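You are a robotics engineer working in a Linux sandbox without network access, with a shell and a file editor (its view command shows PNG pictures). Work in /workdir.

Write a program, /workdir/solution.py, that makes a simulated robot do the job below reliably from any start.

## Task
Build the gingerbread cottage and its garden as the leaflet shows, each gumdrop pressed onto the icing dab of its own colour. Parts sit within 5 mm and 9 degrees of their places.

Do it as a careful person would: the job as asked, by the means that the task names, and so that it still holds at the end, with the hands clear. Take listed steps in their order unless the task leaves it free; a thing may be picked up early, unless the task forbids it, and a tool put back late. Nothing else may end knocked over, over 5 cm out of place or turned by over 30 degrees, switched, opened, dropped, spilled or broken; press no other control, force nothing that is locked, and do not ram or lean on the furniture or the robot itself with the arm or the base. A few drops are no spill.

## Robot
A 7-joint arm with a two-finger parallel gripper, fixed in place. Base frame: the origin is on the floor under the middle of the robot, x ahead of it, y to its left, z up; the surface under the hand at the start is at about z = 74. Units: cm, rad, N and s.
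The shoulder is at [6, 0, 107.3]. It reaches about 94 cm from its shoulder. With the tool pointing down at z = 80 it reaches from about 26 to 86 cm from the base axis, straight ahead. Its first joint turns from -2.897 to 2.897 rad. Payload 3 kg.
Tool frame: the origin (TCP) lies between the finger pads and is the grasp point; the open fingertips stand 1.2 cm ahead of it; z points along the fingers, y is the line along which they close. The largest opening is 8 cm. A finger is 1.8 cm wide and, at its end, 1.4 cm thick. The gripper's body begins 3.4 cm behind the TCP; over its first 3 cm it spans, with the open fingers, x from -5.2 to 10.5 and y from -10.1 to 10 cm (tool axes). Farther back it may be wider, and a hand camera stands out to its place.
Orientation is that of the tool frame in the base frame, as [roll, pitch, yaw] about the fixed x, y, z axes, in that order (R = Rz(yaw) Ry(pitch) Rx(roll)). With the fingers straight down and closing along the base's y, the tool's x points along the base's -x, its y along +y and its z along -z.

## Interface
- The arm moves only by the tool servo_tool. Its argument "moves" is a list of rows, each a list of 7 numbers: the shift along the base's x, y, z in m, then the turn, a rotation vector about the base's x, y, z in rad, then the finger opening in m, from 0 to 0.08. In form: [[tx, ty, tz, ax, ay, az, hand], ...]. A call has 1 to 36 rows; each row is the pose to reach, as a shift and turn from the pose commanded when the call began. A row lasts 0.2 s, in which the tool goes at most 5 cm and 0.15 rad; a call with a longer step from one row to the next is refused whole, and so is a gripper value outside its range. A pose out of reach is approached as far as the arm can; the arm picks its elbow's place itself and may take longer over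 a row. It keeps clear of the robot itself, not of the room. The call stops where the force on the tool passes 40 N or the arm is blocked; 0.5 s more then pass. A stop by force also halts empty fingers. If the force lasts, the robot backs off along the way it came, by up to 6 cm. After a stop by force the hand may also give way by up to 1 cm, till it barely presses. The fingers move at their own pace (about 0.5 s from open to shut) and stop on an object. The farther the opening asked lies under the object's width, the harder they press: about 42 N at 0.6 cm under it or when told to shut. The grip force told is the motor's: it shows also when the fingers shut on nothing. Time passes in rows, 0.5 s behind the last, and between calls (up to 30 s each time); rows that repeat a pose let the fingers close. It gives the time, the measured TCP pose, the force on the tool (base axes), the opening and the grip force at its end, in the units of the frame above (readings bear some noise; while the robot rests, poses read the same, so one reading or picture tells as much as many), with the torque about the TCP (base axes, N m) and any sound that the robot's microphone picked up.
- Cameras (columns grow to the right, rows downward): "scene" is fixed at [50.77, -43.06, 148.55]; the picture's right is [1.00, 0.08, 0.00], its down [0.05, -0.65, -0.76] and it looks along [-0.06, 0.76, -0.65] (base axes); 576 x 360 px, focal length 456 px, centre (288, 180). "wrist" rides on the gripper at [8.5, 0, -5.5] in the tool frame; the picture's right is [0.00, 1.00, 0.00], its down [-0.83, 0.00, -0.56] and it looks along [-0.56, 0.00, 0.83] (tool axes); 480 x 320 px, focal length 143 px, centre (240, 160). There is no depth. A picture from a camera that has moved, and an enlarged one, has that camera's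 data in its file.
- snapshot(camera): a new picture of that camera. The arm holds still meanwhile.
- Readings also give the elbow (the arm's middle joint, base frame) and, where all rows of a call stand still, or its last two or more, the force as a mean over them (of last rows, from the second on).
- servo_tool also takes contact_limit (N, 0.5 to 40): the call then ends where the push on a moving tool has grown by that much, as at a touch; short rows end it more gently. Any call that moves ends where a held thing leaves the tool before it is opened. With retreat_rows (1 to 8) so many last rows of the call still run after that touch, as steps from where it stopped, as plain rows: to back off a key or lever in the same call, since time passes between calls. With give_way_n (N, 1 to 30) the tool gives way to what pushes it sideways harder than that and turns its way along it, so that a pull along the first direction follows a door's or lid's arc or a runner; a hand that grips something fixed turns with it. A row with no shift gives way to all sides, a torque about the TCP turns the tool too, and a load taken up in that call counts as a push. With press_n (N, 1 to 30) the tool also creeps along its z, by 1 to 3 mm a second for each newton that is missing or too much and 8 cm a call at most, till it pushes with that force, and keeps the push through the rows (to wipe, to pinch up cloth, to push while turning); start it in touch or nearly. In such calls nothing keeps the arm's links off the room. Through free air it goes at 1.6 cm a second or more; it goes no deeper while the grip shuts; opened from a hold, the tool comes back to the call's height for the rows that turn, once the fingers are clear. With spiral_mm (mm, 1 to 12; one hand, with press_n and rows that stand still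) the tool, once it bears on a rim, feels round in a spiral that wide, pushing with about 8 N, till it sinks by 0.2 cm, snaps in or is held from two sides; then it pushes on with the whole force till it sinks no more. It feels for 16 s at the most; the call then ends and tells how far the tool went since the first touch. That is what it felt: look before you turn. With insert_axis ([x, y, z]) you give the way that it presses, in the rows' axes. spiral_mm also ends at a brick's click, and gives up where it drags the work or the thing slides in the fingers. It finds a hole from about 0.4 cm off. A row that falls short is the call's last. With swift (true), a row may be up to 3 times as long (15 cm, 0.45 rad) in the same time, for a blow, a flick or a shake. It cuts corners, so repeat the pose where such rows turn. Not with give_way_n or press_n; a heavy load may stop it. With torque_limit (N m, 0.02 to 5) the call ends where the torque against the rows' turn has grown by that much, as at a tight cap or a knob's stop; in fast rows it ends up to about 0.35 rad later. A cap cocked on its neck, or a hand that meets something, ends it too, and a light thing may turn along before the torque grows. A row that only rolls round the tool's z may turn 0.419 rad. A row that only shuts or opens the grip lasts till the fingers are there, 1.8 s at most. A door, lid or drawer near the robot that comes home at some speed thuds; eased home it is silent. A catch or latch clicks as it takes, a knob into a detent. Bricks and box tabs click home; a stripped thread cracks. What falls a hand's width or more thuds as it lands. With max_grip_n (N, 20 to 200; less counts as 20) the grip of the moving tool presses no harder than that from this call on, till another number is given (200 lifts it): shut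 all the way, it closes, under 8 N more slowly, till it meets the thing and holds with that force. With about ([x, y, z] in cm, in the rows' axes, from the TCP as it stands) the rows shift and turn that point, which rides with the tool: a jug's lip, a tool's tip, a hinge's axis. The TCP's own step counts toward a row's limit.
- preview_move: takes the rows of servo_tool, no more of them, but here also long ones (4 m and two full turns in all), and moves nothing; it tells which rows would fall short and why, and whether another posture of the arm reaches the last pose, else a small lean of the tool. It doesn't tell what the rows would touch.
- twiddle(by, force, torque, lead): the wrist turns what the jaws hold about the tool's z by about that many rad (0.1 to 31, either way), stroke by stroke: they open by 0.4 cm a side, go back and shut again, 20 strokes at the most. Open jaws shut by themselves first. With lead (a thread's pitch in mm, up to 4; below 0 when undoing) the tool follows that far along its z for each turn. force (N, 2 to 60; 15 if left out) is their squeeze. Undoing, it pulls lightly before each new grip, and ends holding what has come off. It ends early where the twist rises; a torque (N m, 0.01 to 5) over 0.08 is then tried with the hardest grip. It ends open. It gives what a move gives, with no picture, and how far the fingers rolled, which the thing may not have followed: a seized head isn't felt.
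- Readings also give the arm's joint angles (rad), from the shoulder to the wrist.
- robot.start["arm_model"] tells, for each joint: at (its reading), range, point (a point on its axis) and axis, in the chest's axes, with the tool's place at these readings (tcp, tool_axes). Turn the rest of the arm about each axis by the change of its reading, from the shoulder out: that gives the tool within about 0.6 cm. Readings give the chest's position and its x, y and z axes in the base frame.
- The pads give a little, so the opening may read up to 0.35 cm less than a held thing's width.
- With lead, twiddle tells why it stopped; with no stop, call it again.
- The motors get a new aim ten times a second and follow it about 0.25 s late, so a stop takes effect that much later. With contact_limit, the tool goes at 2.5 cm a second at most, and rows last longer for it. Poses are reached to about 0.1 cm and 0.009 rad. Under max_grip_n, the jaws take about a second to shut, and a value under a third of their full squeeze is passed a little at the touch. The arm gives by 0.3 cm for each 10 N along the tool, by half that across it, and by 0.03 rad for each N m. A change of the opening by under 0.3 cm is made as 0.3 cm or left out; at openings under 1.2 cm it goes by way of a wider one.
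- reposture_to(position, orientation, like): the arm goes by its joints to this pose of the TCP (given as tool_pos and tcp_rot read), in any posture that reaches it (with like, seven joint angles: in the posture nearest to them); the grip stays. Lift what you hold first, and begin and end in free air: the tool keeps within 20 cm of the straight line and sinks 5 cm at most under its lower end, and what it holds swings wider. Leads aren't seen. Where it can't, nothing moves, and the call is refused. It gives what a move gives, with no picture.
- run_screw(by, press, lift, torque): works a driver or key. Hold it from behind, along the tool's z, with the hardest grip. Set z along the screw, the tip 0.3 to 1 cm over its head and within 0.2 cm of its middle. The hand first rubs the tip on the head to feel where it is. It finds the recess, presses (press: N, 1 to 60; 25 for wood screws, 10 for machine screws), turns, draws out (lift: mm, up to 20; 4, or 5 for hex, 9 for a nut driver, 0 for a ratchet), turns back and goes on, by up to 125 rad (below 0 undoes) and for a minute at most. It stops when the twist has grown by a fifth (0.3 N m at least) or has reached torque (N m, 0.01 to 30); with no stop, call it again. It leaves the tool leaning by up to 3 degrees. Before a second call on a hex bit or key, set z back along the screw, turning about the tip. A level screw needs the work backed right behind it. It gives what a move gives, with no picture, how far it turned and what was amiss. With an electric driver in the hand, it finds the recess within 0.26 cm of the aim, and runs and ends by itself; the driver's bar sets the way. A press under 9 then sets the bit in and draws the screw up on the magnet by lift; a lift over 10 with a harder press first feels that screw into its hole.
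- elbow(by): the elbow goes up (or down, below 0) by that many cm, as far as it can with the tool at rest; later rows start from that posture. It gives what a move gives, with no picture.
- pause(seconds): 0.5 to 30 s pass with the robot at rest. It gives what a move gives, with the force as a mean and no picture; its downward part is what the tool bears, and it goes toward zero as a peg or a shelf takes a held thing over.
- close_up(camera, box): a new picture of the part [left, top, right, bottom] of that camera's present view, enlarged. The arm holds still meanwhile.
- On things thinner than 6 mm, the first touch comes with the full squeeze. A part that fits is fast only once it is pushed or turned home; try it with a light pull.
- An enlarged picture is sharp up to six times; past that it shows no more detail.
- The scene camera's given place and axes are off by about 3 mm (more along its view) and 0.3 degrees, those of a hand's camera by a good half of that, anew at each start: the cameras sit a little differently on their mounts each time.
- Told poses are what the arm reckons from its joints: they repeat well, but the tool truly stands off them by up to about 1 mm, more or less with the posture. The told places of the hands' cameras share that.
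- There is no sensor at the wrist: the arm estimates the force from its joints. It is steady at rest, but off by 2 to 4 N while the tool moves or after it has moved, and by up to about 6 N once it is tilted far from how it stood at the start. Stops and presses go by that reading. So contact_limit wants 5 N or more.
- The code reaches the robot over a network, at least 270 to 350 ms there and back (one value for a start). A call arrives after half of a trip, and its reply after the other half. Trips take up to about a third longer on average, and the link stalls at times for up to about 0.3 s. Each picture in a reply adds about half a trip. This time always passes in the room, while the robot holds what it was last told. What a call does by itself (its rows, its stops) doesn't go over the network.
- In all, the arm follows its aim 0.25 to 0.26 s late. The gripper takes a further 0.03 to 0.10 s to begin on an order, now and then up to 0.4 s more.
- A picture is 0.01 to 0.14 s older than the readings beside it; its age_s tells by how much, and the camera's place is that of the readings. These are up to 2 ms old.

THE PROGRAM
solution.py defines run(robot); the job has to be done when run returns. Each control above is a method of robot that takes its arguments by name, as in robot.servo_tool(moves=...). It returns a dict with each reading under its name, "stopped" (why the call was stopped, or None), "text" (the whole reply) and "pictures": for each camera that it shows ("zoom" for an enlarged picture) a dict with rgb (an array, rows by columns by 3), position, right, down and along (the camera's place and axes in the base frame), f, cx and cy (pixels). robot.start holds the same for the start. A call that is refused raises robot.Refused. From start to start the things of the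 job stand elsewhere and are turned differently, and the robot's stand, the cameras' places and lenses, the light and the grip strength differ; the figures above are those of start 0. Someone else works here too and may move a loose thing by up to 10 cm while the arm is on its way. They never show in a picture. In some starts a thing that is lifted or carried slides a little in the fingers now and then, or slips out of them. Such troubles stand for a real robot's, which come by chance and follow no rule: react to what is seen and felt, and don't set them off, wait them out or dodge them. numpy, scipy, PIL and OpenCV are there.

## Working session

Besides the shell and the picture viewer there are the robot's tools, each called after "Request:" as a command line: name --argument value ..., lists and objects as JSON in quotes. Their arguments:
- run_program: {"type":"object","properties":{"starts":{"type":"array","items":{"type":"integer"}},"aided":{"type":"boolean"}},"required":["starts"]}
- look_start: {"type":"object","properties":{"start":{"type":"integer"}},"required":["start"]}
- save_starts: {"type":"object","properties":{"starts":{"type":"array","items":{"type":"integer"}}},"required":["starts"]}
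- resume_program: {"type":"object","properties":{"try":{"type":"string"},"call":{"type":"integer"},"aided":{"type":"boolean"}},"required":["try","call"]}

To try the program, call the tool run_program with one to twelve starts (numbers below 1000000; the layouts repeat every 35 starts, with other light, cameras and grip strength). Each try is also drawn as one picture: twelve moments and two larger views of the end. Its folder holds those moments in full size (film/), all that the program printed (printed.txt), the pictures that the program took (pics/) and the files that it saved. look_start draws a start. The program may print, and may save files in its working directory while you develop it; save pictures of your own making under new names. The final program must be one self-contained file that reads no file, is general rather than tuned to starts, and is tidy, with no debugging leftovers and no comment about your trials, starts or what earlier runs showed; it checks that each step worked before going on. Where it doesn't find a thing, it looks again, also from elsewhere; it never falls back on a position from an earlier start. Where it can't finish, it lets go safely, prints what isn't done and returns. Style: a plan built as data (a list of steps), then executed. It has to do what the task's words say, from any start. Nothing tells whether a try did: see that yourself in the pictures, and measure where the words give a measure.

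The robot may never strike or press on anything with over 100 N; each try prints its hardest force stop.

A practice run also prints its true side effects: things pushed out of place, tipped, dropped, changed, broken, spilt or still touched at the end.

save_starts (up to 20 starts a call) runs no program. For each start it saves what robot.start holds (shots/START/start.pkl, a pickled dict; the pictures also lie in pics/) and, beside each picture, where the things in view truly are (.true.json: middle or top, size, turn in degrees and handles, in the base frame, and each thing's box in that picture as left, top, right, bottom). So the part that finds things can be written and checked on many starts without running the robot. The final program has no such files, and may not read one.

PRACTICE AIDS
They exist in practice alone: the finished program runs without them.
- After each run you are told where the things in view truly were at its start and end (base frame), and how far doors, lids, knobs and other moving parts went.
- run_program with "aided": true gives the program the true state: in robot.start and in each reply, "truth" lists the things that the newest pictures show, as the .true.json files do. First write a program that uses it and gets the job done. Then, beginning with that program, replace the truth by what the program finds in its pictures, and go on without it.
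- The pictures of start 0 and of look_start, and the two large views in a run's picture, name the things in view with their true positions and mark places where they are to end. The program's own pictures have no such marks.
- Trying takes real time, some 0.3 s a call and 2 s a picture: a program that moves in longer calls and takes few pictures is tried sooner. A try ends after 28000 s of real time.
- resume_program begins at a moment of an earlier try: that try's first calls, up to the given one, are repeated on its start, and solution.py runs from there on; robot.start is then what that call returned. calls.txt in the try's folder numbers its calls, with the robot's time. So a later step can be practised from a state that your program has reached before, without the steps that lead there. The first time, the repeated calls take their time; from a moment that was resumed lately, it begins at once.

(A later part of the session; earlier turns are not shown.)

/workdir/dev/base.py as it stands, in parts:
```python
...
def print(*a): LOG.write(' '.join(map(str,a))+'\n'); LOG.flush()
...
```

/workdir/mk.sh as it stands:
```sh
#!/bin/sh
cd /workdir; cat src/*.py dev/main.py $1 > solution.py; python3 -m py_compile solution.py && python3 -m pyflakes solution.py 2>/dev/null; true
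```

```bash
cd /workdir && cat > /tmp/q4.py <<'E'
import sys,glob,collections
for r in sys.argv[1:]:
  S=collections.defaultdict(lambda:[0,0,0])
  for d in sorted(glob.glob(f'/workdir/runs/{r}*')):
    try: L=[l.split() for l in open(d+'/stat.txt')]
    except Exception: continue
    for w in L:
        if len(w)!=8 or w[0]=='skip': continue
        k=w[2] if r<'104' else w[0]+':'+w[2]
        S[k][0]+=1
        if w[7]=='1' or float(w[5])>15: S[k][1+(float(w[5])<3)]+=1
  print(r,'; '.join(f'{k} {v[1]}+{v[2]}/{v[0]}' for k,v in sorted(S.items())))
E
python3 /tmp/q4.py 093 094 095 096 097 098 099 100 101 102 104 105 108 109 | cut -c1-600; cat runs/089*/printed.txt; cat runs/071*/printed.txt | head -c 700; echo; cat runs/091*/printed.txt | head -c 900; echo;  cat runs/092*/printed.txt | head -c 1200
```

```text
093 A 0+1/191; B 0+2/149; C 4+3/173
094 
095 
096 
097 o1.5 1+0/32; o1.6 0+0/40; x3,z-2.0 0+0/20; y.15 0+1/51; z.9 0+3/8; z1.0 0+0/20
098 
099 
100 z-1.7 1+0/26; z-1.7,m1.0,a.485 2+1/10
101 
102 o1.2,a.49 0+0/30; o1.2,a.49,w.03 0+0/10; o1.4,a.49 0+1/28; o1.4,a.49,w.03 0+0/10; o1.5,a.49 1+0/21; o1.5,a.49,w.03 0+0/10; o1.6,a.49 0+1/38; o1.6,a.49,w.03 0+0/10
104 fence:x-1.5,z3,t.45 0+0/21; fence:x.75,z3,t.45 4+0/27; fence:x.75,z3.3,t.3 2+0/26; fence:x.75,z3.6,t.3 1+0/25; fence:x.75,z3.6,t.45 0+0/25; fence:x0,z3,t0 0+0/23; fence:x1.5,z3,t.3 1+0/24
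105 fence:x.75,z3,t.45,m.78,a.44 0+0/13; fence:x.75,z3,t.45,m.8 1+0/14; fence:x.75,z3,t.45,m.84,a.52 5+0/15; fence:x.75,z3,t.45,m.9 0+0/14; fence:x.75,z3,t.45,o1.3,m0 0+0/12; wall:z7.25,m.78,a.44 0+1/14; wall:z7.25,m.8 4+0/13; wall:z7.25,m.84,a.52 4+0/15; wall:z7.25,m.9 5+1/13; wall:z7.25,o1.3,m0 5+3/15
108 fence:x.75,z3,t.45,k1,a.46 4+0/8; fence:x.75,z3,t.45,k1,a.5 0+0/6
109 doorway:z8.7,k2,a.39 0+0/1; doorway:z8.7,k2,a.46,b.54 1+0/1; wall:z6.35,k2,a.39 0+0/8; wall:z6.35,k2,a.39,b.49 0+0/8; wall:z6.35,k2,a.42 0+0/8; wall:z6.35,k2,a.43,b.49 0+0/8; wall:z6.35,k2,a.46,b.54 0+0/8; wall:z6.35,k2,a.48 0+0/8; window:z8.7,k2,a.39 0+0/1; window:z8.7,k2,a.39,b.49 0+0/1; window:z8.7,k2,a.46,b.54 0+1/1; window:z8.7,k2,a.48 0+0/1
[0.12]:0.61/4.9/1.1 [-0.12]:0.61/4.7/1.1 [0.04]:0.61/5.0/1.2 [0.04]:0.61/5.6/1.1 [-0.3]:0.61/5.5/1.3 [0.06]:0.61/4.5/1.4 [-0.06]:0.61/5.3/1.3 []:0.75/20.4/1.1X (0, 0.1, 0):0.60/5.8 (0, 0.1, 0):0.60/5.5 (0, 0.15, 0):0.60/5.6 (0, 0.2, 0):0.60/5.3 (0, 0.05, 0):0.60/5.7 (0, 0.05, 0):0.60/5.2 (0, 0.3, 0):0.60/5.8 (0, -0.1, 0):0.60/5.4 (0, -0.05, 0):0.60/5.9 (0, 0, 0):0.60/5.5 (0, 0, 0):0.60/5.0 (0, 0, 0):0.60/5.0

c.03: 0 -1 1 0.61/5 |c-.03: 1 -2 -2 0.61/5 |c.03: -1 -2 -2 0.61/5 |c.03: -1 -3 -1 0.61/5 |c.03: -1 -3 -1 0.61/5 |c-.02: 0 -1 2 0.61/5 |c-.02: 0 -1 2 0.61/5 |c-.02: 1 -2 2 0.61/5 |c.02: 0 -1 2 0.61/4 |c.02: 1 -1 2 0.61/5 |c.01: 2 -2 -5 0.61/5 |c.01: 2 -2 -5 0.61/5 |c-.01: 2 -2 -4 0.61/5 |c-.01: 2 -2 -4 0.61/5 |c0: 2 -3 -4 0.61/5 |c0: 2 -3 -4 0.61/4 |c0: 2 -3 -4 0.61/5 |c0: 2 -3 -4 0.61/5 |c0: 2 -3 -4 0.61/5 |c0: 2 -3 -4 0.61/5 |
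c.03: 4 6 0 0.6/6 |c-.03: 2 6 -2 0.62/5 |c.03: 5 7 0 0.6/5 |c.03: 5 7 0 0.6/4 |c.03: 5 7 0 0.6/5 |c-.02: 6 7 0 0.6/5 |c-.02: 6 7 0 0.6/6 |c-.02: 6 7 0 0.6/6 |c.02: 5 8 0 0.6/5 |c.02: 5 8 0 0.6/5 |c.01: 4 2 -8 0.6/5 |c.01: 4 2 -8 0.6/5 |c-.01: 5 1 -8 0.6/5 |c-.01: 5 1 -8 0.6/5 |c0: 5 2 -8 0.6/6 |c0: 5 2 -8 0.6/5 |c0: 6 1 -8 0.6/6 |c0: 6 2 -9 0.6/6 |c0: 6 2 -8 0.6/6 |c0: 6 2 -9 0.6/6 |
```

```bash
cd /workdir && cat > dev/x_seq.py <<'E'
import sys
SEQ=sys.argv[1]
open('/workdir/solution.py','w').write('''
def run(robot):
    t=[robot.start['clock']]
    for s in %r.split():
        kw={}; 
        if 'g' in s: s,g=s.split('g'); kw['max_grip_n']=float(g)
        v=[float(x) for x in s.split(',')]; d=(v[1:]+[0]*6)[:6]
        r=robot.servo_tool(moves=[[d[0]/100,d[1]/100,d[2]/100,d[3],d[4],d[5],v[0]/100]],**kw)
        x='crash' in r['text']
        print(f"{s}{kw.get('max_grip_n','')}:{r['finger_gap']}/{r['finger_force']}/{r['clock']-t[0]:.1f}{'X'*x}",end=' ' if v[0]>.55 else ' | '); t[0]=r['clock']
        if x: break
'''%SEQ)
E
python3 dev/x_seq.py "1.5 0.8 .43 1.5 0.8 .43 1.5 1.0 .43g20 1.5g200 1.0 .43g20 1.5g200 .43 1.5 1.2 .43 1.5 1.0 .40 1.5 1.0 .43 1.5 1.0 .46 1.5 1.0 .46"; sed -n 109,113p runs/077_start146/calls.txt | cut -c1-150
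```

```text
109 224.1 s servo_tool
110 225.3 s servo_tool
111 226.4 s servo_tool
112 226.8 s close_up
113 228.6 s servo_tool
```

Request:
resume_program --try "077_start146" --call 110 --aided true

```text
start 146: the program ran to its end; ended at 234 s after 6 calls; force stops 0; side effects: gb gable0 broken; bit~0/0 is still touched; picture: runs/112_start146/film.png
truly, at the start (base frame, cm): iced cake board middle [70.0, 0.0, 75.1], turned -90.0 degrees; gingerbread side wall middle [74.9, 25.5, 78.2], turned -2.0 degrees; doorway gable middle [75.1, 33.1, 79.7], turned -2.0 degrees; gingerbread roof panel middle [57.9, 25.5, 75.0], turned -130.0 degrees; gingerbread fence middle [77.9, -20.6, 76.9], turned -3.0 degrees; gingerbread side wall middle [74.8, 21.7, 78.2], turned -2.0 degrees; window gable middle [75.0, 29.3, 79.7], turned -2.0 degrees; gingerbread roof panel middle [61.5, 51.3, 75.0], turned 39.0 degrees; gingerbread fence middle [77.7, -24.2, 76.9], turned -3.0 degrees; forked tree half middle [77.2, -35.0, 78.8], turned -3.0 degrees; pointed tree half middle [77.4, -31.4, 79.1], turned -3.0 degrees; red gingerbread door middle [77.6, -27.8, 77.3], turned -3.0 degrees; wafer roll middle [58.7, -18.9, 74.7], turned 99.0 degrees; red gumdrop middle [62.9, -30.2, 75.5], turned -71.0 degrees; yellow gumdrop middle [61.5, -39.4, 75.5], turned -123.0 degrees; green gumdrop middle [69.7, -24.8, 75.5], turned -116.0 degrees
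truly, at the end (base frame, cm): iced cake board middle [70.0, 0.0, 75.1], turned -90.0 degrees; gingerbread side wall middle [73.5, 0.3, 78.4], turned 0.0 degrees; doorway gable middle [-1015.0, -1430.0, -5995.1], turned -1.0 degrees; gingerbread roof panel middle [57.9, 25.5, 75.0], turned -130.0 degrees; gingerbread fence middle [77.9, -20.6, 76.9], turned -3.0 degrees; gingerbread side wall middle [73.5, 8.7, 78.4], turned 0.0 degrees; window gable middle [78.3, 4.5, 80.9], turned 90.0 degrees; gingerbread roof panel middle [61.5, 51.3, 75.0], turned 39.0 degrees; gingerbread fence middle [77.7, -24.2, 76.9], turned -3.0 degrees; forked tree half middle [77.2, -35.0, 78.8], turned -3.0 degrees; pointed tree half middle [77.4, -31.4, 79.1], turned -3.0 degrees; red gingerbread door middle [77.6, -27.8, 77.3], turned -3.0 degrees; wafer roll middle [58.7, -18.9, 74.7], turned 99.0 degrees; red gumdrop middle [62.9, -30.2, 75.5], turned -71.0 degrees; yellow gumdrop middle [61.5, -39.4, 75.5], turned -123.0 degrees; green gumdrop middle [69.7, -24.8, 75.5], turned -116.0 degrees
1.5:1.5/0.1/1.1 0.8:0.82/0.1/1.3 .43:0.61/7.7/1.7 | 1.5:1.5/0.1/1.3 0.8:0.82/0.1/1.2 .43:0.75/20.7/1.6X |
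```

```bash
cd /workdir && python3 dev/x_seq.py "1.5 1.0 .43g20 1.5g200 1.0 .43g20 1.5g200 1.0 .46g20 1.5g200 1.2 .43 1.5 .43 1.5 1.0 .40 1.5 1.0 .43 1.5 1.0 .46 1.5 1.0 .46"
```

```text
(no output)
```

Request:
resume_program --try "077_start146" --call 110 --aided true

```text
start 146: the program ran to its end; ended at 229 s after 3 calls; force stops 0; side effects: gb gable0 broken; bit~0/0 is still touched; picture: runs/113_start146/film.png
truly, at the start (base frame, cm): iced cake board middle [70.0, 0.0, 75.1], turned -90.0 degrees; gingerbread side wall middle [74.9, 25.5, 78.2], turned -2.0 degrees; doorway gable middle [75.1, 33.1, 79.7], turned -2.0 degrees; gingerbread roof panel middle [57.9, 25.5, 75.0], turned -130.0 degrees; gingerbread fence middle [77.9, -20.6, 76.9], turned -3.0 degrees; gingerbread side wall middle [74.8, 21.7, 78.2], turned -2.0 degrees; window gable middle [75.0, 29.3, 79.7], turned -2.0 degrees; gingerbread roof panel middle [61.5, 51.3, 75.0], turned 39.0 degrees; gingerbread fence middle [77.7, -24.2, 76.9], turned -3.0 degrees; forked tree half middle [77.2, -35.0, 78.8], turned -3.0 degrees; pointed tree half middle [77.4, -31.4, 79.1], turned -3.0 degrees; red gingerbread door middle [77.6, -27.8, 77.3], turned -3.0 degrees; wafer roll middle [58.7, -18.9, 74.7], turned 99.0 degrees; red gumdrop middle [62.9, -30.2, 75.5], turned -71.0 degrees; yellow gumdrop middle [61.5, -39.4, 75.5], turned -123.0 degrees; green gumdrop middle [69.7, -24.8, 75.5], turned -116.0 degrees
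truly, at the end (base frame, cm): iced cake board middle [70.0, 0.0, 75.1], turned -90.0 degrees; gingerbread side wall middle [73.5, 0.3, 78.4], turned 0.0 degrees; doorway gable middle [-1015.0, -1430.0, -5995.1], turned -2.0 degrees; gingerbread roof panel middle [57.9, 25.5, 75.0], turned -130.0 degrees; gingerbread fence middle [77.9, -20.6, 76.9], turned -3.0 degrees; gingerbread side wall middle [73.5, 8.7, 78.4], turned 0.0 degrees; window gable middle [78.3, 4.5, 80.9], turned 90.0 degrees; gingerbread roof panel middle [61.5, 51.3, 75.0], turned 39.0 degrees; gingerbread fence middle [77.7, -24.2, 76.9], turned -3.0 degrees; forked tree half middle [77.2, -35.0, 78.8], turned -3.0 degrees; pointed tree half middle [77.4, -31.4, 79.1], turned -3.0 degrees; red gingerbread door middle [77.6, -27.8, 77.3], turned -3.0 degrees; wafer roll middle [58.7, -18.9, 74.7], turned 99.0 degrees; red gumdrop middle [62.9, -30.2, 75.5], turned -71.0 degrees; yellow gumdrop middle [61.5, -39.4, 75.5], turned -123.0 degrees; green gumdrop middle [69.7, -24.8, 75.5], turned -116.0 degrees
1.5:1.5/0.1/1.1 1.0:0.99/0.1/1.3 .4320.0:0.65/24.3/1.3X |
```

```bash
cd /workdir && ls -d --time-style=+%H:%M -l runs/09[3-9]* runs/10[0-2]* | awk '{print $6,$7}' | tr '\n' ' '; echo; head -c 1500 dev/x_stat.py; echo; cat dev/var.txt | head -5; ls runs/093_start135 runs/094* | head -30; cat runs/09[4568]*/printed.txt runs/099*/printed.txt runs/101*/printed.txt | cut -c1-400
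```

```text
17:44 runs/093_start115 18:03 runs/093_start119 18:00 runs/093_start135 17:44 runs/093_start146 18:13 runs/094_start146 18:13 runs/095_start146 18:17 runs/096_start119 18:24 runs/097_start115 18:25 runs/097_start146 18:31 runs/098_start146 18:31 runs/099_start146 18:33 runs/100_start115 18:35 runs/100_start135 18:34 runs/100_start146 18:40 runs/101_start146 18:43 runs/102_start115 18:51 runs/102_start146 

ARMS={'A':(0,0,(1.0,.46)),'B':(.03,0,(1.0,.46)),'C':(.03,0,(.46,))}
CYCLES=90
def _run(robot):
    b=Builder(robot); arm=b.arm; b.survey(); rng=np.random.default_rng(int(abs(arm.joints[0])*1e4))
    out=open('stat.txt','w')
    for step in PLAN[:4][::-1]:
        thing=next(t for t in b.things if t.name==step.part and t.step is None); thing.step=step
        try:
            ov=b.locate(thing.carrier); G,turn,goal=b.choose(thing,step,[]); thing.T=thing.T@turn; b.size_up(thing,G,ov)
        except Exception as e: out.write(f'skip {step.part} {e}\n'); continue
        tool=stance(thing)@G; P=stance(thing); arm.heard=''
        arm.move(shift(z=3)@tool,shift(z=2)@tool,step=1.5)
        if arm.move(tool,step=.6,contact_limit=8): arm.move(shift(z=4)@tool); continue
        for n in range(CYCLES):
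            a=list(ARMS)[rng.integers(len(ARMS))]; yaw,dy,seq=ARMS[a]; s=rng.choice([-1,1])
            nat=shift(*rng.normal(0,[.04,.02,.04]))@tool@rot(*rng.normal(0,.001,3))
            T=shift(*P[:3,1]*dy*s)@shift(*nat[:3,3])@rot(z=yaw*s)@shift(*-nat[:3,3])@nat
            arm.move(T,T)
            for o in seq:
                g0=arm.gap; t0=arm.reply['clock']; arm.jaws(o)
            X='crash' in arm.heard
            out.write(f"{step.part.split()[0]} {n} {a} {g0} {arm.gap} {arm.grip_force} {arm.reply['clock']-t0:.1f} {int(X)}\n"); out.flush()
            if X: break
            if yaw or dy: arm.move(nat,nat)
            arm.jaws(1.5)
            if 'crash' in arm.heard: out.write
2runs/093_start135:
calls.txt
film
film.png
log.txt
pics
printed.txt
rec.pkl
shots.pkl
solution.py
stat.txt

runs/094_start146:
calls.txt
film
film.png
pics
printed.txt
solution.py
 (8,) 0.46 {} 7.96>0.44/1.5 7.99>0.44/1.5 7.96>0.51/1.5
 (8,) 0.46 {'max_grip_n': 20} 7.96>0.41/3.3 7.96>0.37/3.5 7.96>0.37/4.0
 (8,) 0.46 {'mv': True} 7.99>0.44/1.3 7.96>0.37/1.5 7.96>0.37/1.6
 (8,) 0.46 {'mv': True, 'max_grip_n': 20} 7.99>3.30/1.5 7.96>5.58/1.1 7.99>3.37/1.6
 (8,) 0 {'mv': True} 7.99>0.00/1.6 7.99>0.00/1.6 7.99>0.00/1.6
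 (8,) 0 {'mv': True, 'max_grip_n': 20} 7.99>5.61/1.1 7.99>3.23/1.6 7.96>3.30/1.6
 (1.6, 1.0) 0.46 {'max_grip_n': 20} 0.99>0.41/1.2 0.99>0.41/1.1 0.99>0.41/1.0 0.99>0.41/1.3 0.99>0.41/1.4
 (1.6, 1.0) 0.485 {'mv': True} 0.99>0.37/1.6 0.99>0.41/1.6 0.99>0.37/1.6 0.99>0.41/1.5 0.99>0.41/1.6
 (1.6, 0.8) 0.46 {'mv': True} 0.82>0.41/1.5 0.82>0.51/1.6 0.82>0.41/1.5 0.82>0.41/1.5 0.82>0.41/1.6
 (1.6, 0.6) 0.46 {'mv': True} 0.61>0.61/1.1 0.61>0.61/1.2 0.61>0.61/1.1 0.61>0.61/1.1 0.61>0.61/1.2
 (1.6, 0.6) 0.46 {} 0.61>0.61/1.1 0.61>0.61/1.1 0.61>0.61/1.1 0.61>0.61/1.1 0.61>0.61/1.1
 (1.6, 0.52) 0.48 {'mv': True} 0.61>0.61/1.1 0.61>0.61/1.1 0.61>0.61/1.1 0.61>0.61/1.2 0.61>0.61/1.1
 (1.6,) 0.5 {} 1.60>0.41/1.4 1.60>0.41/1.0 1.60>0.41/1.3 1.60>0.41/1.3 1.60>0.41/1.2
 (1.6,) 0.9 {} 1.60>0.99/1.3 1.60>0.99/1.3 1.60>0.99/1.3 1.60>0.99/1.1 1.60>0.99/1.1
 (1.6,) 0.7 {} 1.60>0.61/1.3 1.60>0.61/1.2 1.60>0.61/1.1 1.60>0.61/1.3 1.60>0.61/1.4
bench 0.65/24/1.1X
(1.5, 1.0) 0.48/0/1.5X 1.11 0.46 20 0.66/1.0 0.55/1.8 0.51/1.2 0.63/1.0
1.22 0.46 20 0.70/1.7 0.61/1.6 0.61/1.7 0.70/2.2
1.27 0.46 20 0.79/1.0 0.57/1.7 0.48/1.9 0.53/1.7
1.44 0.46 20 0.43/1.2 0.48/1.5 0.70/1.8 0.73/1.2
1.51 0.46 20 0.49/1.3 0.40/1.2 0.42/1.6 0.43/1.2
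1.60 0.46 20 0.68/1.2 0.49/1.2 0.61/1.3 0.49/1.8
1.69 0.46 20 0.79/1.2 0.78/1.3 0.75/1.2 0.40/1.4
1.81 0.46 20 0.81/1.2 0.82/1.2 0.40/2.0 0.82/1.3
2.06 0.46 20 0.46/1.4 0.42/2.9 0.45/1.4 0.49/1.4
2.16 0.46 20 0.82/1.5 0.43/2.9 0.46/1.6 0.70/1.5
3.99 0.46 True 20 1.12/1.5 2.53/1.0 1.17/1.5 2.49/1.1
4.15 0.46 True 20 2.68/1.0 1.30/1.5 1.48/1.5 1.65/1.5
4.39 0.46 True 20 2.73/1.0 1.40/1.6 2.90/1.0 1.43/1.5
4.60 0.46 True 20 1.60/1.6 1.63/1.5 3.10/1.1 2.92/1.0
5.01 0.46 True 20 1.99/1.5 2.10/1.5 3.51/1.0 3.51/1.0
6.01 0.46 True 20 4.51/1.0 3.01/1.6 3.10/1.5 4.53/1.0
8.00 0.46 True 25 6.01/1.0 4.99/1.5 6.19/1.0 4.39/1.5
8.00 0.46 True 30 5.87/1.0 5.87/1.0 4.47/1.5 5.89/1.0
7.96 0.46 True 40 0.39/1.5 0.39/1.0 0.40/1.6 0.42/1.5
(0, 0, -0.8) [ 0.   -0.04 -0.78] 0.61 5.3 False
(0, 0, -1.7) [-0.02 -0.07 -1.72] 0.61 4.8 False
(0.65, 23.8, 1.0999999999999943, True)
(1.5, 0.1, 1.1999999999999886, False) (0.61, 22.8, 1.0999999999999943, False)
(1.5,) 0.46 0.41/0/1.4 0.37/0/1.3 0.37/0/1.3 0.37/0/1.1 0.54/0/1.1 0.51/0/1.4 0.41/0/1.1 0.41/0/1.0 0.44/0/1.2 0.48/0/1.3 0.54/0/1.3 0.51/0/1.1 0.41/0/1.1 0.41/0/1.3 0.41/0/1.2 0.41/0/1.2 0.44/0/1.3 0.48/0/1.3 0.37/0/1.3 0.51/0/1.3 0.44/0/1.4 0.48/0/1.4 0.37/0/1.2 0.37/0/1.3 0.54/0/1.1 0.51/0/1.5 0.37/0/1.5 0.37/0/1.3 0.37/0/1.1 0.54/0/1.3 0.44/0/1.3 0.51/0/1.3 0.41/0/1.3 0.41/0/1.3 0.41/0/1.3 0.4
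(1.5, 1.0) 0.485 0.54/0/1.3 0.44/0/1.4 0.48/0/1.6 0.48/0/1.5 0.44/0/1.3 0.41/0/1.5 0.44/0/1.2 0.48/0/1.2 0.48/0/1.3 0.44/0/1.4 0.48/0/1.3 0.54/0/1.4 0.48/0/1.3 0.48/0/1.5
(1.5, 1.0) 0.42 0.48/0/1.3 0.37/0/1.2 0.41/0/1.3 0.44/0/1.3 0.48/0/1.3 0.44/0/1.3 0.48/0/1.3 0.34/0/1.4 0.48/0/1.2 0.44/0/1.3
(1.5, 1.0) 0.44 0.37/0/1.3 0.54/0/1.3 0.48/0/1.3 0.48/0/1.5 0.51/0/1.9 0.41/0/1.1 0.41/0/1.2 0.41/0/1.4 0.44/0/1.1 0.48/0/1.3 0.37/0/1.4 0.41/0/1.5 0.44/0/1.4 0.48/0/1.3
(1.5,) 0.42 0.37/0/1.4 0.34/0/1.3 0.44/0/1.3 0.51/0/1.3 0.41/0/1.3 0.44/0/1.0 0.48/0/1.1 0.34/0/1.2 0.51/0/1.3 0.41/0/1.3
(1.5,) 0.49 0.41/0/1.3 0.41/0/1.2 0.41/0/1.1 0.41/0/1.1 0.44/0/1.3 0.48/0/1.1 0.54/0/1.4 0.48/0/1.1 0.54/0/1.1 0.48/0/1.3 0.54/0/1.1 0.51/0/1.1 0.41/0/1.3 0.41/0/1.1
(1.5,) 0.35 0.41/0/1.4 0.44/0/1.3 0.24/0/1.3 0.31/0/1.1 0.41/0/1.0 0.44/0/1.2 0.27/0/1.3 0.37/0/1.3
```

```bash
cd /workdir && ./mk.sh
```

```text
(no output)
```

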